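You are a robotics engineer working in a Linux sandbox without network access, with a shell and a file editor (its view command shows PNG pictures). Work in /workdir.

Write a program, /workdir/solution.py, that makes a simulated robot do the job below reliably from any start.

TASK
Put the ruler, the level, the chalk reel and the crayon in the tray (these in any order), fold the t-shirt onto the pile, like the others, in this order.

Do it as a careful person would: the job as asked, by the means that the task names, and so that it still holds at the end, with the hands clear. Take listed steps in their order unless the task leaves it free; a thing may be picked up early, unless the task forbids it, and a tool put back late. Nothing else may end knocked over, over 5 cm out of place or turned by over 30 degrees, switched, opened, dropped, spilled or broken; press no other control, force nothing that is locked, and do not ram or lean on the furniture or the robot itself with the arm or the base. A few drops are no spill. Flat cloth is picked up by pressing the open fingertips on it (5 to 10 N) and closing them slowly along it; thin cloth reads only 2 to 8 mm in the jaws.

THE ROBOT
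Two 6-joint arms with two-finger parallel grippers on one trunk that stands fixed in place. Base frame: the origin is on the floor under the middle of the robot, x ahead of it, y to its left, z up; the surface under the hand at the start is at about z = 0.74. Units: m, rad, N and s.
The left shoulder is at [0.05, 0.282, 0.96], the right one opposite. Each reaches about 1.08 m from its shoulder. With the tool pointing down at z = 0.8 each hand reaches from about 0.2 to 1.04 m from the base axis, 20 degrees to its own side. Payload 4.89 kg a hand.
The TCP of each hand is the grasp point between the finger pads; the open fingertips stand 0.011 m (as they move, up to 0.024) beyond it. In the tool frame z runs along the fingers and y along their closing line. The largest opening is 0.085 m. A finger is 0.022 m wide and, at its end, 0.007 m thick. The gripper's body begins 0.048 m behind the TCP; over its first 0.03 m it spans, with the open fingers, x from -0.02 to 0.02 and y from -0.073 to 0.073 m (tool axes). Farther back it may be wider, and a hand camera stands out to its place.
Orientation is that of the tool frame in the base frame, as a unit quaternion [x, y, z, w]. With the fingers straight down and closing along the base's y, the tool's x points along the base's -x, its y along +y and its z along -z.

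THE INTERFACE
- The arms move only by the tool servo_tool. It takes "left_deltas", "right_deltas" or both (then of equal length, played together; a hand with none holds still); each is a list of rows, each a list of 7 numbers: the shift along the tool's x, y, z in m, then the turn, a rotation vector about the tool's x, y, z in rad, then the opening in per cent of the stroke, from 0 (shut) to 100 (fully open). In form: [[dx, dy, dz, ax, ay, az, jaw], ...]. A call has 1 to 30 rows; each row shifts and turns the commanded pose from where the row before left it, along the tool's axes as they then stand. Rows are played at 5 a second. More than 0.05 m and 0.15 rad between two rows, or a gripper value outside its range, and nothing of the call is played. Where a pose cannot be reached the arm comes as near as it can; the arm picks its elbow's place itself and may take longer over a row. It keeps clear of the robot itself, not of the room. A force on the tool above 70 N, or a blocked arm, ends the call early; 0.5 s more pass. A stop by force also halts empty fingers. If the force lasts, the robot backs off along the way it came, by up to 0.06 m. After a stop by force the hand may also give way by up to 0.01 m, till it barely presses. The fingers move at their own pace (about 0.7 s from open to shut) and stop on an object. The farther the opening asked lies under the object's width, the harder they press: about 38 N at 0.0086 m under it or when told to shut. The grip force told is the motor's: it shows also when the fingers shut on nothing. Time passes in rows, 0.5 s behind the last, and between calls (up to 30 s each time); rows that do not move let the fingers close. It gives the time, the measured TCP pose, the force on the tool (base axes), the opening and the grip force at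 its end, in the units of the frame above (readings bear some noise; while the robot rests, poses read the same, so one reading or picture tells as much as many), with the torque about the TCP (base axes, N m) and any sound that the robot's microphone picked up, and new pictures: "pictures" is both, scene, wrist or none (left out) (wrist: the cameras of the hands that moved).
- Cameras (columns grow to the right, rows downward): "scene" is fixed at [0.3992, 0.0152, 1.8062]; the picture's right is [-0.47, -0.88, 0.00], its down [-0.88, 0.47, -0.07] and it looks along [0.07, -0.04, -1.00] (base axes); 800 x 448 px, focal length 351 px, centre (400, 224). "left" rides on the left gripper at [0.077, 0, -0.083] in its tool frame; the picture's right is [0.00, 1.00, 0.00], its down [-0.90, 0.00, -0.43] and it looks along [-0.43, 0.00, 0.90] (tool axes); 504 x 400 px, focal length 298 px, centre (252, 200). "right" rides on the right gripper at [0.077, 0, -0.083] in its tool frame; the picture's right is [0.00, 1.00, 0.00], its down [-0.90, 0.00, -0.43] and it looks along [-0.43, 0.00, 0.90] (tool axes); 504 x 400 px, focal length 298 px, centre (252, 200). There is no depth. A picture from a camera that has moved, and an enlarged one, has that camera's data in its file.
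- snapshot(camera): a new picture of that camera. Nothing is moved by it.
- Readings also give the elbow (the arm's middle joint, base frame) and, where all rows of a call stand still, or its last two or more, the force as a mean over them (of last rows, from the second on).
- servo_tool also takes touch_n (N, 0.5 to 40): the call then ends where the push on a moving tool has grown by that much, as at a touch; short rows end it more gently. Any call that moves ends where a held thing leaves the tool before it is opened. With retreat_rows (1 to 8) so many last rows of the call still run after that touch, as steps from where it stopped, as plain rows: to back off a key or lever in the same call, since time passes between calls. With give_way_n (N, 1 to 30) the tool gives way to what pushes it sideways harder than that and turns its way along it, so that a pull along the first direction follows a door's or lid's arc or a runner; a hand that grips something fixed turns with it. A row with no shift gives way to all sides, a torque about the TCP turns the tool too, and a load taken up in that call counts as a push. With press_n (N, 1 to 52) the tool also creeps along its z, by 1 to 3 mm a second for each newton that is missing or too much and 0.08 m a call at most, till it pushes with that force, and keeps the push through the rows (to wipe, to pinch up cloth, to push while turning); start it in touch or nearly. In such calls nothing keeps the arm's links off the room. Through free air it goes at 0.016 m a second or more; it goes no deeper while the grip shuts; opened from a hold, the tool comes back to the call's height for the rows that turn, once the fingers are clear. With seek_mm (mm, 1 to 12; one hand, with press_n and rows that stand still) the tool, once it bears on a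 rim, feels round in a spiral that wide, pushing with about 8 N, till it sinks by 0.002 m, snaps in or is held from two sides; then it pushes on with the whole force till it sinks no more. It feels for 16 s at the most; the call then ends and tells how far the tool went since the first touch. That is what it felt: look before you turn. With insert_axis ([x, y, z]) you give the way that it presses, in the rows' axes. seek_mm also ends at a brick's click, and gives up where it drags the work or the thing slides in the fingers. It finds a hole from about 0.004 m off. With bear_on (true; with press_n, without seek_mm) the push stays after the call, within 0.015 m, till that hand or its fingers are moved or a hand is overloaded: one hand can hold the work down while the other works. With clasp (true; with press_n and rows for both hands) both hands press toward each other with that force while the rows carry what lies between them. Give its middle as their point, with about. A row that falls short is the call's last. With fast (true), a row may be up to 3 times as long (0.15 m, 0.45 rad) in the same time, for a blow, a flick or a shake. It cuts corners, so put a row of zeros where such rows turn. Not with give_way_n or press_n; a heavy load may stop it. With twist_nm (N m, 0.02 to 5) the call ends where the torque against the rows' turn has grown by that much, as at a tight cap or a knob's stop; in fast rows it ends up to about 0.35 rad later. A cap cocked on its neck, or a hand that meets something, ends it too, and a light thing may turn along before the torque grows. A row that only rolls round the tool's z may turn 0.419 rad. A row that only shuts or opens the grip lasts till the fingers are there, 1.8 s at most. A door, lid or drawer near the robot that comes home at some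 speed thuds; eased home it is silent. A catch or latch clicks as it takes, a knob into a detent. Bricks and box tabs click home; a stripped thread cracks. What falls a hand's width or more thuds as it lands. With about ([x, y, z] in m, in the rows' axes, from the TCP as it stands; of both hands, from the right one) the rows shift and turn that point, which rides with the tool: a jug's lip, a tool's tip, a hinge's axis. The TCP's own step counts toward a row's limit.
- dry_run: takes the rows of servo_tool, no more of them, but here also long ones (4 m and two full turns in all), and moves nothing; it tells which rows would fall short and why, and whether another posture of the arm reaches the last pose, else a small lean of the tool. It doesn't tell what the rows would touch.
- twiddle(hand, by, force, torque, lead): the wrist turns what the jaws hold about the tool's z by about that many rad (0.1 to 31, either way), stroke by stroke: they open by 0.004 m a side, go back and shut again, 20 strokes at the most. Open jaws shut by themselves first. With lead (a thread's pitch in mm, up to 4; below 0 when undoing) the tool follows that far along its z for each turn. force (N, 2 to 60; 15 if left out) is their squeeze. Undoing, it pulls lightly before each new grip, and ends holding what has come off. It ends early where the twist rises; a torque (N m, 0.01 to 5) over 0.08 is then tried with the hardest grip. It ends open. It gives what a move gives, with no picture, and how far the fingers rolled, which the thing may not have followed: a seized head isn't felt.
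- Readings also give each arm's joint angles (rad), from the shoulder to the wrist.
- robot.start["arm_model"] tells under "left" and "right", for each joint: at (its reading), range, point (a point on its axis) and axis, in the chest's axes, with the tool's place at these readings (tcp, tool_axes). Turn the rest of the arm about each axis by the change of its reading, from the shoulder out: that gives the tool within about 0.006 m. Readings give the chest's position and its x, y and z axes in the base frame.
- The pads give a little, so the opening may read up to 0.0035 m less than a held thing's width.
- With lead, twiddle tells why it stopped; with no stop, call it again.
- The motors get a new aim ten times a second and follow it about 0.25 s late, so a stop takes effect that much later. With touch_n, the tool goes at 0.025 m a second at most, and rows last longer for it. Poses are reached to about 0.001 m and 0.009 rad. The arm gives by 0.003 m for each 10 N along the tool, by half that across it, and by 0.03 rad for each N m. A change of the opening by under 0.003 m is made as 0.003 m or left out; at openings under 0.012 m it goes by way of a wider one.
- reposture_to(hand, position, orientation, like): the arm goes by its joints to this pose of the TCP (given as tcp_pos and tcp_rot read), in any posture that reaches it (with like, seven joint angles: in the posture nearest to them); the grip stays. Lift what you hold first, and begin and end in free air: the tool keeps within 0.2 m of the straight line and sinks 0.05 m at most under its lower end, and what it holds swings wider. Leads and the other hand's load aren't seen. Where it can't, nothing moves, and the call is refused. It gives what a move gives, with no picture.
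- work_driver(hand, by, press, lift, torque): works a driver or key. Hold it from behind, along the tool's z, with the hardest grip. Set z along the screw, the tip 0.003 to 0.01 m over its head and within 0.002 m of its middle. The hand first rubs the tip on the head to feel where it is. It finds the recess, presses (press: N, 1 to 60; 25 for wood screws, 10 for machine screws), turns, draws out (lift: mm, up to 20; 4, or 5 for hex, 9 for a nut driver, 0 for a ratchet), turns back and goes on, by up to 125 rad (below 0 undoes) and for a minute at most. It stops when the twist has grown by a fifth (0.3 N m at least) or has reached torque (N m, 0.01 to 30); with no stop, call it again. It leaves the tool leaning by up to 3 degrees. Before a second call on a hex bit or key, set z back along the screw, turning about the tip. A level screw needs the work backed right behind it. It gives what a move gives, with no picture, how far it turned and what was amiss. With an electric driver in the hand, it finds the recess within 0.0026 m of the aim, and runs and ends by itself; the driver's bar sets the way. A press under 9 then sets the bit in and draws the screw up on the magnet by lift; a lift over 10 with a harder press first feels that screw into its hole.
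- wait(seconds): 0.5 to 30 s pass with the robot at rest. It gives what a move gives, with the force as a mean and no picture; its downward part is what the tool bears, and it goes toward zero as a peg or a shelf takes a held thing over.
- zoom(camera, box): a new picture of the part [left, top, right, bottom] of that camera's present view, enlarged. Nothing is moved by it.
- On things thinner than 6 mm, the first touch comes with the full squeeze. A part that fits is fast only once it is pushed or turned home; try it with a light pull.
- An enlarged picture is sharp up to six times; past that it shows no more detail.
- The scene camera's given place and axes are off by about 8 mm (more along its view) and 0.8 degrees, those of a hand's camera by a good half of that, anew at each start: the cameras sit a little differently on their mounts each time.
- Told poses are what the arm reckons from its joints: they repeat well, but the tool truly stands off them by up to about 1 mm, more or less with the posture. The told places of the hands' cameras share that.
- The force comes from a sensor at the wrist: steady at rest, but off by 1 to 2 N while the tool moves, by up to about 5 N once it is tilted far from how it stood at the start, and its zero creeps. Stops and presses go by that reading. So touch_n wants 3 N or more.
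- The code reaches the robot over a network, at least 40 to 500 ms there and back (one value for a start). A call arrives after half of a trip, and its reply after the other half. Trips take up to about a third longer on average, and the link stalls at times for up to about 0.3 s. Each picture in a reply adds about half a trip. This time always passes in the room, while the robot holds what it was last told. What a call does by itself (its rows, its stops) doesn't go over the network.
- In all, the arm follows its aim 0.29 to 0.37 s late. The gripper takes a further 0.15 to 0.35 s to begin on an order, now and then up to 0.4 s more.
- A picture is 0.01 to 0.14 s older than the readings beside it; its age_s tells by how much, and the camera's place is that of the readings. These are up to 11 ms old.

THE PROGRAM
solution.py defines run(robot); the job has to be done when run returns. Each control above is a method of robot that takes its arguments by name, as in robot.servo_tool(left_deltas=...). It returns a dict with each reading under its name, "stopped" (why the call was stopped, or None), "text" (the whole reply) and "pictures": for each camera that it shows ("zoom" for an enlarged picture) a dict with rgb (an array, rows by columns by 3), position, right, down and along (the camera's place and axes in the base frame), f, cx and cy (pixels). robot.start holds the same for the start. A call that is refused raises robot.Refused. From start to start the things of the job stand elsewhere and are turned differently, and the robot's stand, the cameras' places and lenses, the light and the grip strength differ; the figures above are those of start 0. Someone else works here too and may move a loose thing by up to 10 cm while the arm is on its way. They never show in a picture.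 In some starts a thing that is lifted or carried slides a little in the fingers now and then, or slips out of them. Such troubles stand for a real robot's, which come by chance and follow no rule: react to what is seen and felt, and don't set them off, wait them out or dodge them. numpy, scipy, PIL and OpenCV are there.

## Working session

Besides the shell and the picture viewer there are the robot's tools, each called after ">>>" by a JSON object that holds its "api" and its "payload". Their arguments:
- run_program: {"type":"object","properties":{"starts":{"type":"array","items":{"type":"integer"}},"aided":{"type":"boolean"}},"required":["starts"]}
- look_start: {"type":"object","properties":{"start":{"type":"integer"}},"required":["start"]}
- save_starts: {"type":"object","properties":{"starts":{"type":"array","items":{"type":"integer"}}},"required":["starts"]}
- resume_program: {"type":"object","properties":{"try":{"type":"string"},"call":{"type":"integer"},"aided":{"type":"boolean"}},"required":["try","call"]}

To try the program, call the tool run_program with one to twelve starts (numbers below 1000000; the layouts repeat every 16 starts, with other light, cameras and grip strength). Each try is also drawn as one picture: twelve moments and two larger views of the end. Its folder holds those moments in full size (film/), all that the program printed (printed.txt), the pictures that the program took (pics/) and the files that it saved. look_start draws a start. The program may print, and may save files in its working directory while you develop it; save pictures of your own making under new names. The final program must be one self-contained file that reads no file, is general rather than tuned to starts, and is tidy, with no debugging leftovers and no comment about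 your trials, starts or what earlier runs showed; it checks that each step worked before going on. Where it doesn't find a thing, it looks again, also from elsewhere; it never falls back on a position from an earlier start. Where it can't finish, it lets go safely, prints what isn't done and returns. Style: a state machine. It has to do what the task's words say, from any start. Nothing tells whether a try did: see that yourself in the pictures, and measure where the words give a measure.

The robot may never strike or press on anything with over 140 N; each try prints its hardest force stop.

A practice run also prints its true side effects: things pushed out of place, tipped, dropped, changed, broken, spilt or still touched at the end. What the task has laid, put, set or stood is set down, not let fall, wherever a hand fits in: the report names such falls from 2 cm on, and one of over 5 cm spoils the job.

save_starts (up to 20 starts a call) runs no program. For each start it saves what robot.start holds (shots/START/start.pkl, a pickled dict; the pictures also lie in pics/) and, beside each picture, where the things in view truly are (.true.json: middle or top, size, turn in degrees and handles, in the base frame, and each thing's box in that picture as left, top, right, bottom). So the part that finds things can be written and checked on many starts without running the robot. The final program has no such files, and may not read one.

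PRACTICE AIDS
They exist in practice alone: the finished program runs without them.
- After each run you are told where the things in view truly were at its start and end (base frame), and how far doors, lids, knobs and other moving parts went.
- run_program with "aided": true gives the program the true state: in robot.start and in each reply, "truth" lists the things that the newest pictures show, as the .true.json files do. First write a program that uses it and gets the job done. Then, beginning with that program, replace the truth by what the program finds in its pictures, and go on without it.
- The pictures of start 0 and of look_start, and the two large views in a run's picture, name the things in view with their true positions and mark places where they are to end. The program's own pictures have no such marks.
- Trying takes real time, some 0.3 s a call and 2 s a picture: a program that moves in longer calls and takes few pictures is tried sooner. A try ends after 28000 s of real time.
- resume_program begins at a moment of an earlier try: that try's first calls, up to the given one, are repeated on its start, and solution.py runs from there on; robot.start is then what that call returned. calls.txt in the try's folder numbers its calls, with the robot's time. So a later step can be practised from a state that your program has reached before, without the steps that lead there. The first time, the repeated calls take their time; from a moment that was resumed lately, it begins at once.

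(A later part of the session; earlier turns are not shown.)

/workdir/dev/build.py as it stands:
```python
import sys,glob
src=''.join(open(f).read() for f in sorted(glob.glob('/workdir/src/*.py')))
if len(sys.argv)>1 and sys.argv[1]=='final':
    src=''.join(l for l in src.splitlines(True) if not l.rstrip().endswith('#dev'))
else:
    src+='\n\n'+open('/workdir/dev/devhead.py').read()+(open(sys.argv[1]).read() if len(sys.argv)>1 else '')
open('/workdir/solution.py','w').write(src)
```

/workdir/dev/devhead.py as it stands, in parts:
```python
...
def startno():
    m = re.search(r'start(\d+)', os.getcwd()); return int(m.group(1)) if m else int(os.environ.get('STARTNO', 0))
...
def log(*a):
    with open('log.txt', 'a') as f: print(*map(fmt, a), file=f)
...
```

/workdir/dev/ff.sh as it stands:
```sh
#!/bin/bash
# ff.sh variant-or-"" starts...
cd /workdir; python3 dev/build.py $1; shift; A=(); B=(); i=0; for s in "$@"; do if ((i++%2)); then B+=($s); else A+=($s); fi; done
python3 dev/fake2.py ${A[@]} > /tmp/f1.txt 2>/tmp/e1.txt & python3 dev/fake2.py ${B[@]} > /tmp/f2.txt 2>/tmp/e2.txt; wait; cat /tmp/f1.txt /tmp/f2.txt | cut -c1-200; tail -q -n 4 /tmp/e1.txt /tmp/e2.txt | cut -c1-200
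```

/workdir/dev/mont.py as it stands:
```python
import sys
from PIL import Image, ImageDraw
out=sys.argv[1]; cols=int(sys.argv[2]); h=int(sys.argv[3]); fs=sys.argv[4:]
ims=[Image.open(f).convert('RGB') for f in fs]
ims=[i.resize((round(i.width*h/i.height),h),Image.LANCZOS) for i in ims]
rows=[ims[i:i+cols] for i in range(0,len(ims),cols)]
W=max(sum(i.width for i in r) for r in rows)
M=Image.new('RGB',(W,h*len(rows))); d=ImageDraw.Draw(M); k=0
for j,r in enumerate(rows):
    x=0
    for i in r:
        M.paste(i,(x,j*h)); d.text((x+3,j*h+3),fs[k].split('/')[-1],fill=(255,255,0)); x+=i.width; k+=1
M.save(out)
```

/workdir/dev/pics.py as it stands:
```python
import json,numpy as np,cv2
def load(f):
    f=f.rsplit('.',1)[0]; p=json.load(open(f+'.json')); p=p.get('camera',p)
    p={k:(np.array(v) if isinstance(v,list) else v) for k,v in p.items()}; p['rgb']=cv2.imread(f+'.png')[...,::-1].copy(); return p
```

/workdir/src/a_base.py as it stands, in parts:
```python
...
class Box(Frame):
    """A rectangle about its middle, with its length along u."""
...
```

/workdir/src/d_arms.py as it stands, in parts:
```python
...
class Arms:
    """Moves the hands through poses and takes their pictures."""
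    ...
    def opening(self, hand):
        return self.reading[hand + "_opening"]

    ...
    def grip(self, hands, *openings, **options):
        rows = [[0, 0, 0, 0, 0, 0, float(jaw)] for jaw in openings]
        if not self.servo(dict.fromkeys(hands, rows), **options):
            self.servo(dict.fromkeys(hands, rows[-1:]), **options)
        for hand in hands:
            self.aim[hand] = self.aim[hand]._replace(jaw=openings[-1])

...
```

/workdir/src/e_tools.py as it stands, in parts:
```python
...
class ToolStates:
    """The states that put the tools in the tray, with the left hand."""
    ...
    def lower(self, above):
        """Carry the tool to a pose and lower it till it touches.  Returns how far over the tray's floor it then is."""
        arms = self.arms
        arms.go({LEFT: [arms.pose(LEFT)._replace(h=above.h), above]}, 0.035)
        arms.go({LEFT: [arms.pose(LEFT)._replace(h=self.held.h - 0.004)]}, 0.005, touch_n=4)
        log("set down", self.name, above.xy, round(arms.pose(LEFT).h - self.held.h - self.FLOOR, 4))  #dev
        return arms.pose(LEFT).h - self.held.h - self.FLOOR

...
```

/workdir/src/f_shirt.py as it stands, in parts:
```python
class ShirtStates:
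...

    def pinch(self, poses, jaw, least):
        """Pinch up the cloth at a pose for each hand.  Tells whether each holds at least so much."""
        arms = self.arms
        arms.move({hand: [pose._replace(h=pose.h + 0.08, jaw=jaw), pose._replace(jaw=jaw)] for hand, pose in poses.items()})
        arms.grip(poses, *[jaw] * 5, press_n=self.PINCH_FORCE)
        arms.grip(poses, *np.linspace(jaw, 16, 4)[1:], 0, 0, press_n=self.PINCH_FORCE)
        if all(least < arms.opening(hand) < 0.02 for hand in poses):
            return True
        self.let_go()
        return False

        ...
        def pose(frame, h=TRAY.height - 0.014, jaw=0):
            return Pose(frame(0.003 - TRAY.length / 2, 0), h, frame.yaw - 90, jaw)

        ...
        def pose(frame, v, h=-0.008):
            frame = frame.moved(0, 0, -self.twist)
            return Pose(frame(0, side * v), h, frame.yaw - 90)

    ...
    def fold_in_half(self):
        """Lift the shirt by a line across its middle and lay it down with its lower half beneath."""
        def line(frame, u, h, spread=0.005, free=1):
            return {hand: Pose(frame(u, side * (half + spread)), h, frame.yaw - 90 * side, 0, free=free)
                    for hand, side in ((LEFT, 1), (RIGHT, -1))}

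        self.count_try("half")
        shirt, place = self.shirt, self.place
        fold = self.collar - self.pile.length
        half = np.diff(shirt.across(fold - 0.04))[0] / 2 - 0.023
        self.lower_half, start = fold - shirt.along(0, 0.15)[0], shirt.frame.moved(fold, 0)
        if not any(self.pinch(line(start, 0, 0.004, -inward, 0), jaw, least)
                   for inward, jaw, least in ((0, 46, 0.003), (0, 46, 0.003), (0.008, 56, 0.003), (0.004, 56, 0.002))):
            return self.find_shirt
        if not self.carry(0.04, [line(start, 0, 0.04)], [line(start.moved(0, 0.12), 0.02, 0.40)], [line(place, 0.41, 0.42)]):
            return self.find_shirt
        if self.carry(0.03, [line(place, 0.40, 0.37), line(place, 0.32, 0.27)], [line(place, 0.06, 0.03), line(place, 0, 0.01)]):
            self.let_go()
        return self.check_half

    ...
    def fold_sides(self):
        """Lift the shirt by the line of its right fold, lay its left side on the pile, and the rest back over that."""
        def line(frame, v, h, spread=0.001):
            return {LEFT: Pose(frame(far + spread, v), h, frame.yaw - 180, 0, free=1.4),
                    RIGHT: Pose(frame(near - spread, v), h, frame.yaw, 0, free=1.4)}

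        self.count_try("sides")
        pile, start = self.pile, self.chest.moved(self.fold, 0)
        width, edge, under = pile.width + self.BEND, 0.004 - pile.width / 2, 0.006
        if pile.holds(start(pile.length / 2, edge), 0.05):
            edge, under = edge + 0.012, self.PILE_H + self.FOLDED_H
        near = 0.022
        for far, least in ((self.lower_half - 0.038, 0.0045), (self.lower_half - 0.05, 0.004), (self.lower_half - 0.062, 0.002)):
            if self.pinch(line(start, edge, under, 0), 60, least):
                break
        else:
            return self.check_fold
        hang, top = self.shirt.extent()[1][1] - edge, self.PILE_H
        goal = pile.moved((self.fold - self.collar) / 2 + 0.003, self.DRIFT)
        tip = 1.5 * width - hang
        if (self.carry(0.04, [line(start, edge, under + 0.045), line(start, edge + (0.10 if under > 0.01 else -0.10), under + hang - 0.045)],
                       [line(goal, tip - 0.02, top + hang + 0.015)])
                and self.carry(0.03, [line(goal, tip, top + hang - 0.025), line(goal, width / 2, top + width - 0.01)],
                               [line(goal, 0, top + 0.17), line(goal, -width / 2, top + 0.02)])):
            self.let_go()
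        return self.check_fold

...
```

```bash
cd /workdir; cp -r src old/src_017; for d in runs/017_*; do echo "$d $(grep '^pile <' $d/log.txt | sed 's/.*d //') $(grep -m1 '^half' $d/log.txt | sed 's/.*d> [0-9.]* //' | cut -c1-90)"; echo "   pinches: $(grep press_n $d/log.txt | awk 'NR%2==0' | grep -o 'o=[0-9.-]*' | sed 's/o=//' | paste -sd' ')"; grep -h "^on pile\|REFUSED" $d/log.txt | sed 's/^/   /'; done; python3 dev/packet.py 017 -3
```

```text
runs/017_start107 0.350x0.274> [0.0037, -0.0027] [[-0.015, 0.297] [-0.017, 0.323] [-0.019, 0.333] [-0.017, 0.325] [-0.015, 0.303]] [[-0.018
   pinches: 0.0036 0.0052 0.0072 0.004 0.0068 0.0064
   on pile collar off [0.0088, -0.014] turn 0.0 fit 0.99 extent [[-0.176, -0.148], [0.18, 0.142]]
   on pile collar off [0.0088, -0.014] turn 0.0 fit 0.99 extent [[-0.174, -0.148], [0.18, 0.142]]
runs/017_start111 0.358x0.282> [0.0025, 0.0002] [[-0.017, 0.295] [-0.017, 0.319] [-0.019, 0.331] [-0.013, 0.321] [-0.011, 0.291]] [[-0.018
   pinches: 0.0058 0.0043 0.0083 0.0068
   on pile collar off [0.003, -0.004] turn 0.0 fit 1.0 extent [[-0.19, -0.144], [0.182, 0.152]]
   on pile collar off [0.003, -0.004] turn 0.0 fit 1.0 extent [[-0.186, -0.142], [0.182, 0.15]]
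runs/017_start114 0.361x0.283> [-0.0007, -0.0052] [[-0.013, 0.297] [-0.013, 0.323] [-0.015, 0.333] [-0.015, 0.323] [-0.015, 0.297]] [[-0.014
   pinches: 0.0057 0.0052 0.0068 0.0075
   on pile collar off [0.0035, -0.002] turn 0.0 fit 1.0 extent [[-0.188, -0.142], [0.186, 0.148]]
   on pile collar off [0.0035, -0.002] turn 0.0 fit 1.0 extent [[-0.188, -0.142], [0.186, 0.149]]
runs/017_start116 0.361x0.283> [0.0009, -0.0019] [[-0.017, 0.291] [-0.013, 0.319] [-0.011, 0.329] [-0.009, 0.317] [-0.011, 0.299]] [[-0.014
   pinches: 0.0044 0.0044 0.0053 0.008
   on pile collar off [-0.0005, -0.006] turn 0.0 fit 1.02 extent [[-0.2, -0.146], [0.182, 0.158]]
   on pile collar off [-0.0005, -0.006] turn 0.0 fit 1.01 extent [[-0.196, -0.144], [0.182, 0.154]]
runs/017_start119 0.359x0.281> [0.0004, -0.0035] [[-0.013, 0.285] [-0.013, 0.317] [-0.015, 0.329] [-0.011, 0.317] [-0.011, 0.299]] [[-0.014
   pinches: 0.0045 0.0045 0.008 0.008
   on pile collar off [-0.0016, 0.0062] turn 2.0 fit 0.98 extent [[-0.194, -0.14], [0.18, 0.146]]
   on pile collar off [-0.0035, -0.002] turn 0.0 fit 0.99 extent [[-0.19, -0.14], [0.178, 0.146]]
runs/017_start120 0.353x0.276> [0.0013, -0.0029] [[-0.007, 0.289] [-0.013, 0.323] [-0.015, 0.331] [-0.011, 0.323] [-0.011, 0.303]] [[-0.014
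   pinches: 0.0061 0.0043 0.0081 0.0072
   on pile collar off [0.0015, -0.0] turn 0.0 fit 1.0 extent [[-0.188, -0.132], [0.176, 0.146]]
   on pile collar off [0.0015, -0.0] turn 0.0 fit 1.0 extent [[-0.184, -0.132], [0.176, 0.144]]
runs/017_start124 0.359x0.282> [0.0013, -0.0019] [[-0.011, 0.287] [-0.011, 0.317] [-0.013, 0.331] [-0.011, 0.321] [-0.009, 0.301]] [[-0.012
   pinches: 0.0052 0.0036 0.0084 0.0071
   on pile collar off [0.0025, -0.004] turn 0.0 fit 0.98 extent [[-0.194, -0.14], [0.184, 0.154]]
   on pile collar off [0.0025, -0.004] turn 0.0 fit 0.98 extent [[-0.19, -0.14], [0.182, 0.154]]
runs/017_start133 0.356x0.280> [-0.0003, -0.004] [[-0.015, 0.303] [-0.015, 0.325] [-0.017, 0.335] [-0.017, 0.323] [-0.015, 0.297]] [[-0.016
   pinches: 0.0045 0.0045 0.0075 0.0065
   on pile collar off [0.006, -0.004] turn 0.0 fit 0.99 extent [[-0.178, -0.142], [0.186, 0.148]]
   on pile collar off [0.006, -0.004] turn 0.0 fit 0.98 extent [[-0.178, -0.146], [0.186, 0.148]]
runs/017_start134 0.360x0.282> [0.0005, 0.0026] [[-0.009, 0.299] [-0.011, 0.323] [-0.013, 0.335] [-0.011, 0.323] [-0.011, 0.301]] [[-0.012
   pinches: 0.004 0.004 0.0064 0.0067
   on pile collar off [0.0, -0.006] turn 0.0 fit 0.99 extent [[-0.192, -0.148], [0.182, 0.15]]
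   on pile collar off [-0.002, 0.0007] turn 1.5 fit 0.98 extent [[-0.19, -0.148], [0.18, 0.15]]
runs/017_start141 0.360x0.283> [-0.0044, -0.0024] [[-0.011, 0.293] [-0.013, 0.323] [-0.015, 0.331] [-0.015, 0.321] [-0.015, 0.293]] [[-0.014
   pinches: 0.0035 0.004 0.0073 0.0068
   on pile collar off [-0.0004, -0.002] turn 0.0 fit 1.0 extent [[-0.19, -0.138], [0.182, 0.15]]
   on pile collar off [-0.0004, -0.002] turn 0.0 fit 1.0 extent [[-0.188, -0.138], [0.182, 0.15]]
runs/017_start145 0.352x0.275> [0.0015, -0.0039] [[-0.017, 0.299] [-0.017, 0.327] [-0.015, 0.337] [-0.013, 0.327] [-0.013, 0.301]] [[-0.016
   pinches: 0.0044 0.0056 0.0076 0.0064
   on pile collar off [0.002, -0.002] turn 0.0 fit 1.02 extent [[-0.176, -0.136], [0.18, 0.146]]
   on pile collar off [0.002, -0.002] turn 0.0 fit 1.02 extent [[-0.176, -0.134], [0.18, 0.144]]
runs/017_start153 0.353x0.279> [-0.008, 0.0043] [[-0.011, 0.295] [-0.013, 0.325] [-0.013, 0.335] [-0.013, 0.327] [-0.009, 0.299]] [[-0.012
   pinches: 0.0047 0.0047 0.0065 0.0065
   on pile collar off [0.0055, -0.004] turn 0.0 fit 0.99 extent [[-0.174, -0.14], [0.186, 0.148]]
   on pile collar off [0.0055, -0.004] turn 0.0 fit 0.99 extent [[-0.174, -0.138], [0.186, 0.148]]
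```

View /workdir/v/a.png

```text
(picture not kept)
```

```bash
cd /workdir; ls runs/017_start116/film | tail -5; python3 dev/mont.py v/b.png 4 300 $(for s in 116 107 119 111; do ls runs/017_start$s/pics/*_right.png | tail -2; done)
```

```text
07_164s.png
08_200s.png
09_240s.png
10_309s.png
11_360s.png
```

View /workdir/v/b.png

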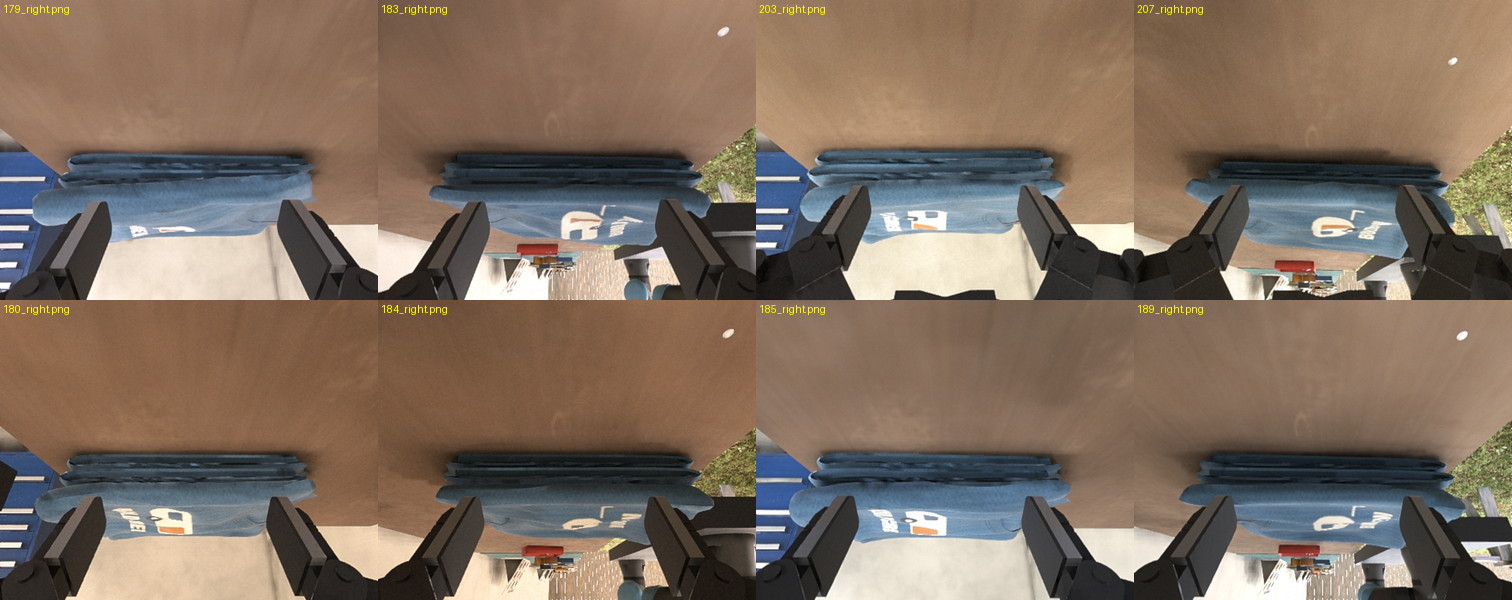

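View /workdir/runs/017_start116/film.png

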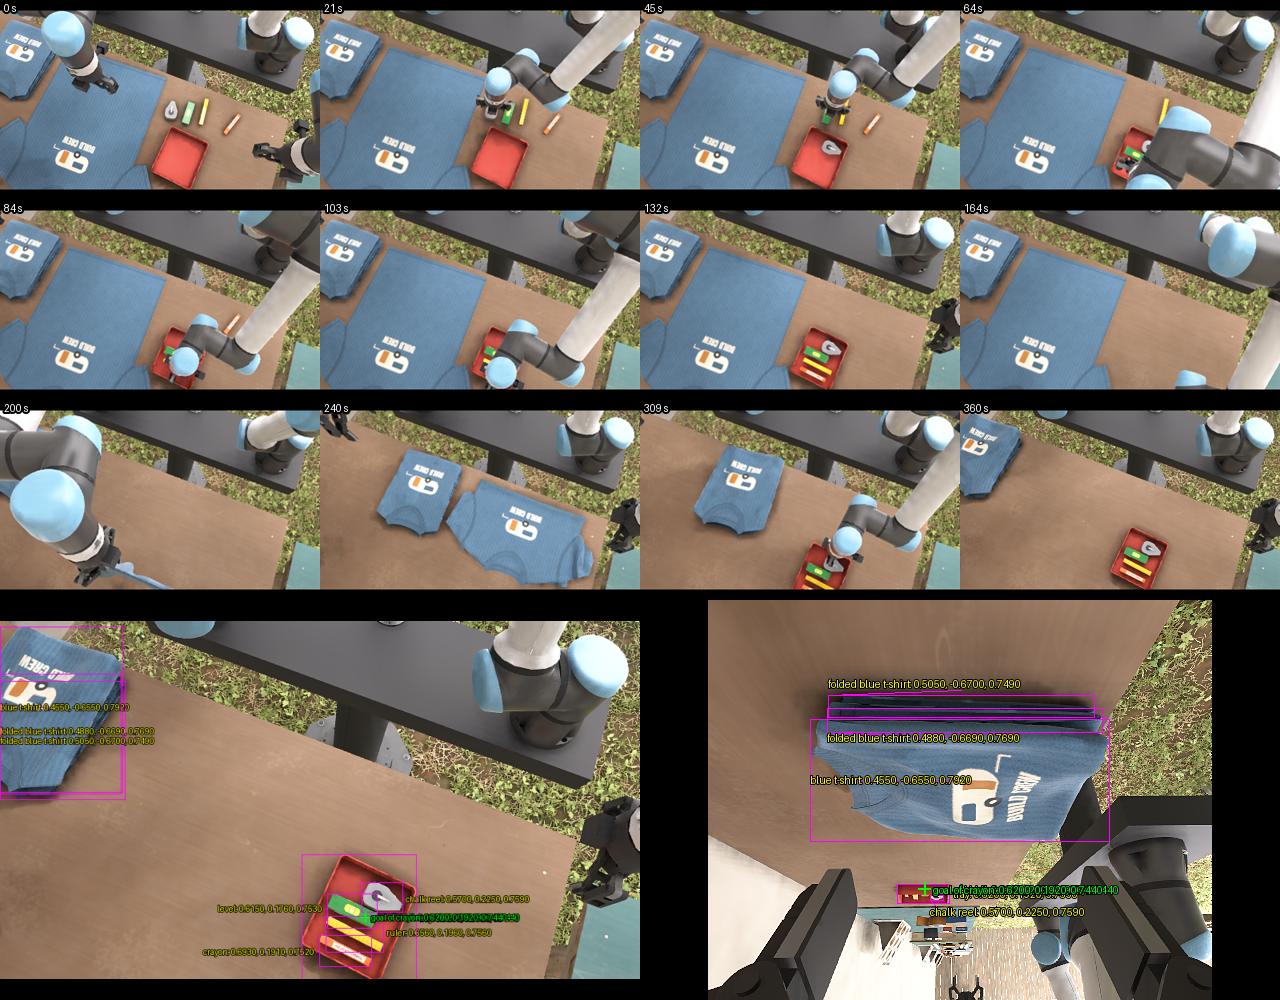

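```bash
cd /workdir && python3 - <<'EOF'
p='src/f_shirt.py'; s=open(p).read()
def rep(a,b,n=1):
    global s
    assert s.count(a)==n,(a,s.count(a)); s=s.replace(a,b)
rep('''    def pinch(self, poses, jaw, least):
        """Pinch up the cloth at a pose for each hand.  Tells whether each holds at least so much."""''','''    def pinch(self, poses, jaw, least_left, least_right):
        """Pinch up the cloth at a pose for each hand.  Tells whether each holds at least so much."""''')
rep("if all(least < arms.opening(hand) < 0.02 for hand in poses):","if least_left < arms.opening(LEFT) < 0.02 and least_right < arms.opening(RIGHT) < 0.02:")
rep("-inward, 0), jaw, least)","-inward, 0), jaw, least, least)")
rep("0), 60, least):","0), 60, least, least - 0.001):")
rep("/ 2 + 0.003, self.DRIFT)","/ 2 + 0.006, self.DRIFT)")
rep('''[line(start, edge, under + 0.045), line(start, edge + (0.10 if under > 0.01 else -0.10), under + hang - 0.045)],''','''[line(start, edge, under + 0.045)], [line(start, edge + (0.10 if under > 0.01 else -0.10), under + hang - 0.045)],''')
open(p,'w').write(s)
EOF
cat > dev/v2.py <<'EOF'
# injected faults, by start number
S = startno(); DONE = set()
def once(key):
    if key in DONE: return False
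    DONE.add(key); log("!! inject", key); return True
def lose(arms, hand, jaw):
    arms.grip([hand], jaw); arms.grip([hand], 0)
_go = Arms.go
def go(self, ways, step=0.045, **o):
    import inspect
    names = [f.function for f in inspect.stack()[1:4]]
    r = _go(self, ways, step, **o)
    if names[0] == 'carry':
        h = self.pose(RIGHT).h
        if S == 19 and 'fold_in_half' in names and h < 0.06 and once('half low'): lose(self, RIGHT, 25)
        if S == 26 and 'fold_sides' in names and h < 0.07 and once('sides low'): lose(self, LEFT, 25)
        if S == 22 and 'fold_sides' in names and h > 0.3 and once('sides high'): lose(self, LEFT, 25)
        if S == 21 and 'fold_in_half' in names and h > 0.3 and once('half high'): lose(self, RIGHT, 25)
    return r
Arms.go = go
_lower = ToolStates.lower
def lower(self, above):
    if (S, self.name) in ((19, 'level'), (21, 'crayon'), (22, 'ruler')) and once('tool slip'):
        a = self.arms; p = a.pose(LEFT)
        _go(a, {LEFT: [p._replace(h=0.03), p._replace(h=0.03, yaw=p.yaw + 10)]}); lose(a, LEFT, 60)
    return _lower(self, above)
ToolStates.lower = lower
_stow = ToolStates.stow_tool
def stow_tool(self):
    if (S, self.name) in ((26, 'level'), (21, 'chalk reel')) and once('tray moved'):
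        t = self.tray; self.tray = Box(t(0, 0.075) if S == 26 else t(-0.045, 0), t.yaw, t.length, t.width)
    return _stow(self)
ToolStates.stow_tool = stow_tool
EOF
dev/ff.sh "" 3 10; python3 dev/build.py dev/v2.py
```

```text
start 3
Done.
  time 292 calls 113 lean 44 pile off [-0.     0.002] shirt [ 0.007 -0.007] ['table 1.032 0.534 place <0.330,0.240 1.2d>']
start 10
Done.
  time 288 calls 114 lean 39 pile off [-0.     0.002] shirt [ 0.008 -0.008] ['table 0.98 0.534 place <0.330,0.240 1.0d>']
```

>>> {"api": "run_program", "payload": {"starts": [19,26,21,22]}}

```text
start 19: the program ran to its end; ended at 383 s after 170 calls; force stops 0; side effects: none; picture: runs/018_start19/film.png
truly, at the start (base frame, m): ruler middle [0.328, 0.239, 0.752], turned -9.0 degrees; tray top [0.545, 0.158, 0.744], turned 78.0 degrees; level middle [0.357, 0.342, 0.749], turned -110.0 degrees; chalk reel middle [0.338, 0.157, 0.755], turned -15.0 degrees; crayon middle [0.32, 0.093, 0.748], turned -6.0 degrees; blue t-shirt middle [0.635, -0.269, 0.742], its own corners (two of the hem, then the upper outer ends) [[0.255, -0.04, 0.742], [0.281, -0.537, 0.742], [0.836, -0.621, 0.741], [0.798, 0.102, 0.742]], the middle of its top edge [0.948, -0.253, 0.742], 100% lying open; tray middle [0.545, 0.158, 0.76], turned -102.0 degrees
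truly, at the end (base frame, m): ruler middle [0.58, 0.153, 0.756], turned -102.0 degrees; tray top [0.546, 0.159, 0.744], turned 78.0 degrees; level middle [0.536, 0.14, 0.753], turned -101.0 degrees; chalk reel middle [0.501, 0.197, 0.759], turned -102.0 degrees; crayon middle [0.616, 0.144, 0.752], turned -102.0 degrees; blue t-shirt middle [0.432, -0.717, 0.791], its own corners (two of the hem, then the upper outer ends) [[0.567, -0.689, 0.781], [0.572, -0.782, 0.78], [0.5, -0.672, 0.789], [0.471, -0.762, 0.781]], the middle of its top edge [0.617, -0.715, 0.781], 30% lying open; folded blue t-shirt middle [0.444, -0.719, 0.769], turned -89.0 degrees; folded blue t-shirt middle [0.459, -0.718, 0.749], turned -90.0 degrees; tray middle [0.546, 0.159, 0.76], turned -102.0 degrees
Done.

start 26: the program ran to its end; ended at 407 s after 184 calls; force stops 0; side effects: shirt pile was pushed out of place; shirt is still touched; picture: runs/018_start26/film.png
truly, at the start (base frame, m): ruler middle [0.29, 0.237, 0.752], turned 5.0 degrees; tray top [0.52, 0.218, 0.744], turned 96.0 degrees; level middle [0.338, 0.323, 0.749], turned 122.0 degrees; chalk reel middle [0.346, 0.163, 0.755], turned 23.0 degrees; crayon middle [0.362, 0.016, 0.748], turned 28.0 degrees; blue t-shirt middle [0.585, -0.269, 0.742], its own corners (two of the hem, then the upper outer ends) [[0.205, -0.04, 0.742], [0.232, -0.537, 0.742], [0.786, -0.621, 0.741], [0.748, 0.102, 0.742]], the middle of its top edge [0.898, -0.252, 0.742], 100% lying open; tray middle [0.52, 0.218, 0.76], turned -84.0 degrees
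truly, at the end (base frame, m): ruler middle [0.918, 0.299, 0.756], turned -91.0 degrees; tray top [0.882, 0.297, 0.744], turned 90.0 degrees; level middle [0.877, 0.278, 0.753], turned 91.0 degrees; chalk reel middle [0.831, 0.327, 0.759], turned -90.0 degrees; crayon middle [0.953, 0.297, 0.752], turned -90.0 degrees; blue t-shirt middle [0.317, -0.208, 0.795], its own corners (two of the hem, then the upper outer ends) [[0.251, -0.304, 0.784], [0.186, -0.184, 0.774], [0.438, -0.138, 0.794], [0.419, -0.224, 0.78]], the middle of its top edge [0.555, -0.233, 0.781], 31% lying open
Stopped: the shirt could not be folded
Not done: the t-shirt is not folded neatly on the pile; the tray is not back in its place; the pile is not back in its place

start 21: the program ran to its end; ended at 280 s after 144 calls; force stops 0; side effects: none; picture: runs/018_start21/film.png
truly, at the start (base frame, m): ruler middle [0.354, 0.31, 0.752], turned -3.0 degrees; tray top [0.54, 0.182, 0.744], turned 83.0 degrees; level middle [0.442, 0.385, 0.749], turned -139.0 degrees; chalk reel middle [0.316, 0.204, 0.755], turned -8.0 degrees; crayon middle [0.304, 0.103, 0.748], turned -26.0 degrees; blue t-shirt middle [0.635, -0.219, 0.742], its own corners (two of the hem, then the upper outer ends) [[0.255, 0.01, 0.742], [0.281, -0.487, 0.742], [0.836, -0.571, 0.741], [0.798, 0.152, 0.742]], the middle of its top edge [0.948, -0.203, 0.742], 100% lying open; tray middle [0.54, 0.182, 0.76], turned -97.0 degrees
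truly, at the end (base frame, m): ruler middle [0.917, 0.35, 0.756], turned -92.0 degrees; tray top [0.883, 0.347, 0.744], turned 90.0 degrees; level middle [0.879, 0.327, 0.753], turned 90.0 degrees; chalk reel middle [0.829, 0.376, 0.759], turned -86.0 degrees; crayon middle [0.954, 0.346, 0.752], turned -90.0 degrees; blue t-shirt middle [0.626, 0.077, 0.776], its own corners (two of the hem, then the upper outer ends) [[0.595, 0.214, 0.767], [0.527, -0.011, 0.742], [0.576, -0.145, 0.745], [0.647, 0.165, 0.768]], the middle of its top edge [0.613, 0.155, 0.742], 15% lying open
Stopped: the shirt no longer lies flat
Not done: the t-shirt is not folded neatly on the pile; the tray is not back in its place

start 22: the program ran to its end; ended at 406 s after 177 calls; force stops 0; side effects: none; picture: runs/018_start22/film.png
truly, at the start (base frame, m): ruler middle [0.309, 0.245, 0.748], turned 177.0 degrees; tray top [0.567, 0.231, 0.744], turned 91.0 degrees; level middle [0.362, 0.354, 0.749], turned 104.0 degrees; chalk reel middle [0.383, 0.164, 0.755], turned -20.0 degrees; crayon middle [0.275, 0.047, 0.748], turned -6.0 degrees; blue t-shirt middle [0.585, -0.219, 0.742], its own corners (two of the hem, then the upper outer ends) [[0.205, 0.01, 0.742], [0.231, -0.487, 0.742], [0.786, -0.571, 0.741], [0.748, 0.152, 0.742]], the middle of its top edge [0.898, -0.203, 0.742], 100% lying open; tray middle [0.567, 0.231, 0.76], turned -89.0 degrees
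truly, at the end (base frame, m): ruler middle [0.605, 0.235, 0.752], turned 90.0 degrees; tray top [0.572, 0.232, 0.744], turned 91.0 degrees; level middle [0.564, 0.213, 0.753], turned 92.0 degrees; chalk reel middle [0.52, 0.258, 0.759], turned -88.0 degrees; crayon middle [0.646, 0.235, 0.752], turned -89.0 degrees; blue t-shirt middle [0.358, 0.031, 0.776], its own corners (two of the hem, then the upper outer ends) [[0.287, -0.026, 0.741], [0.371, 0.036, 0.751], [0.351, 0.008, 0.76], [0.284, 0.015, 0.741]], the middle of its top edge [0.406, 0.0, 0.741], 12% lying open; folded blue t-shirt middle [0.389, -0.673, 0.769], turned -90.0 degrees; folded blue t-shirt middle [0.406, -0.673, 0.749], turned -91.0 degrees; tray middle [0.572, 0.232, 0.76], turned -89.0 degrees
Done.
```

```bash
cd /workdir && for s in 26 22; do echo "#### $s"; sed -n '/== fold_sides/,$p' runs/018_start$s/log.txt | sed -E 's/ ln=\[[^]]*\]//g; s/ g=[0-9.]*//g; s/ [0-9]+s t=[0-9.]*//' | grep -v "o=0.08.*o=0.08" | cut -c1-215 | head -$([ $s = 26 ] && echo 62 || echo 22); done; for s in 19 26 21 22; do echo "## $s"; grep "inject\|set down\|== take" runs/018_start$s/log.txt | sed 's/== take_tool/T/; s/set down//; s/\[[^]]*\]//' | paste -sd';' | cut -c1-420; done
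```

```text
#### 26
== fold_sides
   [101] n=15   l:[0.618, 0.109] h=0.007 F=[0.1, 0.2, -0.1] o=0.0512 r:[0.341, 0.106] h=0.008 F=[0.9, 0.2, 0.7] o=0.0508
   [102] n=5 {'press_n': 10}  l:[0.619, 0.109] h=0.001 F=[0.1, 0.1, 9.7] o=0.0492 r:[0.341, 0.107] h=0.000 F=[0.9, 0.5, 8.5] o=0.0516
   [103] n=5 {'press_n': 10}  l:[0.618, 0.109] h=0.004 F=[-0.4, 0.4, 10.8] o=0.0076 r:[0.342, 0.107] h=0.004 F=[1.0, 0.7, 9.8] o=0.0084
   [104] n=2   l:[0.617, 0.11] h=0.046 F=[-1.2, -0.2, -0.7] o=0.0068 r:[0.339, 0.104] h=0.046 F=[1.5, -0.4, -0.4] o=0.0076
!! inject sides low
   [105] n=1   l:[0.617, 0.11] h=0.047 F=[-0.4, -0.2, -0.6] o=0.0208
   [106] n=1   l:[0.617, 0.11] h=0.047 F=[-0.2, -0.4, -0.3] o=0.0027
   [107] n=11   l:[0.618, 0.011] h=0.468 F=[-0.5, 0.4, -0.8] o=0.0027 r:[0.341, 0.003] h=0.467 F=[1.2, 0.4, -0.2] o=0.0076
   [108] n=9   l:[0.511, -0.286] h=0.562 F=[0.1, 0.6, -0.5] o=0.0027 r:[0.234, -0.3] h=0.563 F=[0.9, 0.2, -1.1] o=0.0076
   [109] n=12   l:[0.498, -0.049] h=0.319 F=[-0.6, -0.5, -0.4] o=0.0024 r:[0.22, -0.066] h=0.318 F=[1.2, -0.4, 1.0] o=0.0076
   [110] n=14   l:[0.514, -0.339] h=0.061 F=[-0.4, 0.6, -0.1] o=0.0024 r:[0.236, -0.351] h=0.059 F=[0.6, 2.7, 2.1] o=0.0076
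   [111] n=1   l:[0.514, -0.339] h=0.061 F=[-0.4, 0.3, -0.2] o=0.0236 r:[0.236, -0.351] h=0.058 F=[0.3, 1.5, 0.5] o=0.0232
   [112] n=3   l:[0.515, -0.339] h=0.140 F=[0.1, 0.1, -0.5] o=0.0236 r:[0.235, -0.352] h=0.138 F=[0.7, 1.0, 0.5] o=0.0236
== check_fold
on pile collar off [-0.0101, 0.0144] turn 3.5 fit 0.97 extent [[-0.216, -0.138], [0.172, 0.144]]
== fold_sides
   [115] n=20   l:[0.505, -0.334] h=0.058 F=[0.1, -0.2, 0.3] o=0.0512 r:[0.23, -0.366] h=0.059 F=[1.2, 0.3, 1.2] o=0.0516
   [116] n=5 {'press_n': 10}  l:[0.504, -0.335] h=0.040 F=[-0.5, -0.6, 4.6] o=0.0516 r:[0.228, -0.367] h=0.053 F=[1.0, 1.2, 1.1] o=0.0516
   [117] n=5 {'press_n': 10}  l:[0.506, -0.334] h=0.043 F=[0.8, 3.1, 11.0] o=0.0052 r:[0.226, -0.368] h=0.049 F=[2.0, 3.2, 10.5] o=0.006
   [118] n=2   l:[0.505, -0.335] h=0.099 F=[-0.4, 0.4, -0.2] o=0.0048 r:[0.229, -0.367] h=0.103 F=[0.7, 1.9, 0.2] o=0.0032
   [119] n=11   l:[0.495, -0.237] h=0.510 F=[-0.1, 0.2, -0.3] o=0.0048 r:[0.219, -0.268] h=0.509 F=[0.2, 0.3, -0.2] o=0.0032
   [120] n=2   l:[0.51, -0.274] h=0.550 F=[-0.3, 0.7, -0.3] o=0.0048 r:[0.233, -0.288] h=0.551 F=[0.1, 0.2, -0.8] o=0.0032
   [121] n=12   l:[0.499, -0.049] h=0.321 F=[0.2, 0.1, 0.1] o=0.0048 r:[0.222, -0.063] h=0.321 F=[1.5, -0.3, 0.8] o=0.0032
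   [122] n=14   l:[0.514, -0.339] h=0.060 F=[0.0, -0.3, 0.0] o=0.0048 r:[0.234, -0.353] h=0.060 F=[1.4, 2.0, 1.7] o=0.0032
   [123] n=1   l:[0.514, -0.339] h=0.059 F=[0.0, -0.2, 0.5] o=0.024 r:[0.234, -0.353] h=0.060 F=[1.2, 1.5, 1.2] o=0.0244
   [124] n=3   l:[0.514, -0.338] h=0.139 F=[-0.1, 0.2, 0.0] o=0.024 r:[0.235, -0.353] h=0.140 F=[0.8, 1.2, 0.7] o=0.0244
== check_fold
on pile collar off [0.0045, -0.01] turn 0.0 fit 0.99 extent [[-0.238, -0.142], [0.184, 0.146]]
== fold_sides
   [127] n=21   l:[0.512, -0.356] h=0.060 F=[0.3, -0.4, 0.5] o=0.0512 r:[0.237, -0.37] h=0.061 F=[0.6, 0.9, 0.8] o=0.0512
   [128] n=5 {'press_n': 10}  l:[0.512, -0.356] h=0.041 F=[-0.2, -0.3, 3.7] o=0.0516 r:[0.233, -0.371] h=0.050 F=[0.6, 1.5, 0.6] o=0.0512
   [129] n=5 {'press_n': 10}  l:[0.513, -0.357] h=0.044 F=[1.0, 0.1, 10.2] o=0.004 r:[0.232, -0.372] h=0.046 F=[2.1, 2.0, 9.7] o=0.0032
   [130] n=1   l:[0.512, -0.357] h=0.045 F=[-0.3, -0.4, 1.0] o=0.0236 r:[0.232, -0.372] h=0.047 F=[1.0, -0.1, 2.4] o=0.0236
   [131] n=3   l:[0.512, -0.357] h=0.117 F=[0.0, 0.3, 0.0] o=0.0236 r:[0.231, -0.372] h=0.123 F=[0.8, 0.7, 0.3] o=0.0236
   [132] n=3   l:[0.502, -0.356] h=0.060 F=[0.0, -0.4, 0.0] o=0.0508 r:[0.238, -0.371] h=0.060 F=[0.9, 1.1, 0.6] o=0.0508
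   [133] n=5 {'press_n': 10}  l:[0.501, -0.356] h=0.041 F=[0.1, -0.1, 2.1] o=0.0508 r:[0.233, -0.372] h=0.049 F=[0.7, 1.3, 0.5] o=0.0508
   [134] n=5 {'press_n': 10}  l:[0.502, -0.357] h=0.043 F=[0.7, 0.7, 9.2] o=0.0064 r:[0.232, -0.373] h=0.045 F=[1.7, 3.2, 9.9] o=0.0036
   [135] n=2   l:[0.502, -0.356] h=0.099 F=[0.0, 0.2, -0.4] o=0.004 r:[0.236, -0.371] h=0.103 F=[0.4, 2.0, -0.1] o=0.0036
   [136] n=11   l:[0.498, -0.255] h=0.509 F=[-0.2, 0.8, -0.5] o=0.004 r:[0.231, -0.27] h=0.509 F=[0.6, 0.9, -0.6] o=0.0036
   [137] n=2   l:[0.498, -0.274] h=0.551 F=[0.2, 1.0, -0.6] o=0.004 r:[0.233, -0.288] h=0.550 F=[0.8, 1.0, -0.5] o=0.0036
   [138] n=12   l:[0.486, -0.051] h=0.319 F=[-0.5, 0.1, -0.9] o=0.0036 r:[0.221, -0.065] h=0.320 F=[1.1, 0.5, 0.6] o=0.0032
   [139] n=14   l:[0.502, -0.339] h=0.060 F=[0.1, 0.2, -0.1] o=0.0036 r:[0.236, -0.353] h=0.059 F=[0.5, 1.7, 1.0] o=0.0036
   [140] n=1   l:[0.502, -0.339] h=0.060 F=[0.0, 0.1, -0.1] o=0.0236 r:[0.236, -0.353] h=0.059 F=[0.5, 1.6, 0.6] o=0.0236
   [141] n=3   l:[0.502, -0.34] h=0.140 F=[-0.5, -0.3, -0.1] o=0.0236 r:[0.236, -0.352] h=0.139 F=[-0.5, 0.7, 0.7] o=0.0236
== check_fold
on pile collar off [0.0117, -0.033] turn -1.5 fit 0.97 extent [[-0.25, -0.142], [0.182, 0.147]]
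== fold_sides
#### 22
== fold_sides
   [97] n=15   l:[0.607, 0.106] h=0.006 F=[0.8, -0.5, 1.0] o=0.0512 r:[0.334, 0.107] h=0.007 F=[0.8, 0.0, 1.0] o=0.0508
   [98] n=5 {'press_n': 10}  l:[0.608, 0.106] h=0.000 F=[-2.7, 0.3, 10.2] o=0.0517 r:[0.334, 0.108] h=0.001 F=[-1.4, -0.8, 7.9] o=0.0512
   [99] n=5 {'press_n': 10}  l:[0.609, 0.106] h=0.004 F=[-0.5, 2.4, 10.8] o=0.0057 r:[0.334, 0.107] h=0.005 F=[0.8, -0.6, 10.0] o=0.008
   [100] n=2   l:[0.609, 0.106] h=0.046 F=[-0.6, 0.4, 0.1] o=0.0057 r:[0.332, 0.106] h=0.047 F=[0.5, -0.3, 0.3] o=0.0061
   [101] n=11   l:[0.61, 0.008] h=0.458 F=[-0.2, 0.0, -0.4] o=0.0057 r:[0.334, 0.007] h=0.459 F=[0.5, -0.4, -0.2] o=0.004
!! inject sides high
   [102] n=1   l:[0.61, 0.007] h=0.459 F=[0.8, 0.0, -0.1] o=0.0216
   [103] n=1   l:[0.61, 0.007] h=0.459 F=[1.0, -0.4, 0.0] o=0.0
   [104] n=14   l:[0.609, 0.007] h=0.060 F=[0.3, -0.4, 0.7] o=0.0 r:[0.334, 0.008] h=0.061 F=[0.0, -0.5, 2.8] o=0.004
   [105] n=2 {'touch_n': 4} stopped in row 2 (right hand): the force on the tool changed by as much as was asked; the commanded pose now lies on the row's line, as far along as the tool got l:[0.609, 0.007] h=0.041 
   [106] n=1   l:[0.609, 0.007] h=0.041 F=[0.2, 0.2, 0.1] o=0.0239 r:[0.335, 0.008] h=0.045 F=[0.3, -1.1, 2.9] o=0.0239
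   [107] n=4   l:[0.61, 0.008] h=0.150 F=[0.5, 0.0, 0.7] o=0.0239 r:[0.334, 0.007] h=0.148 F=[0.6, -0.8, 0.2] o=0.0239
== check_fold
on pile collar off [0.0055, -0.0] turn 0.0 fit 0.95 extent [[-0.17, -0.132], [0.168, 0.134]]
== return_tray
tray <0.882,0.342 0.7d>
   [111] n=7   l:[0.786, 0.341] h=0.061 F=[0.9, 0.0, 0.9] o=0.0204
   [112] n=1 {'touch_n': 5}  l:[0.786, 0.341] h=0.026 F=[0.7, -0.3, 0.9] o=0.0204
   [113] n=1   l:[0.786, 0.341] h=0.026 F=[0.9, -0.2, 0.9] o=0.0032
   [114] n=30   l:[0.673, 0.3] h=0.026 F=[1.9, 0.5, 0.0] o=0.0027
   [115] n=30   l:[0.56, 0.26] h=0.026 F=[1.3, 0.5, 0.1] o=0.0027
## 19
T; chalk reel  -0.0002;T;!! inject tool slip; level  -0.0038;T; level  0.0025;T; ruler  -0.0;T; crayon  -0.0001;!! inject half low
## 26
T; chalk reel  0.0001;T;!! inject tray moved; level  0.0354; level  0.0345; level  0.0339; level  0.0346; level  0.0319; level  -0.0001;T; level  0.0001;T; ruler  0.0001;T; crayon  0.0001;!! inject sides low
## 21
T;!! inject tray moved; chalk reel  0.0358; chalk reel  0.0361; chalk reel  0.0362; chalk reel  0.0359; chalk reel  0.0358; chalk reel  -0.0039;T; chalk reel  0.0001;T; level  0.0;T; ruler  -0.0001;T;!! inject tool slip; crayon  -0.0041;T; crayon  -0.0002;!! inject half high
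## 22
T; chalk reel  0.0;T; level  -0.0003;T;!! inject tool slip; ruler  -0.0046;T; ruler  -0.0001;T; crayon  -0.0003;!! inject sides high
```

```bash
cd /workdir && python3 dev/mont.py v/b.png 4 300 $(ls runs/018_start26/pics/*.png | tail -12) $(ls runs/018_start22/pics/*.png | tail -12 | head -4)
```

```text
(no output)
```

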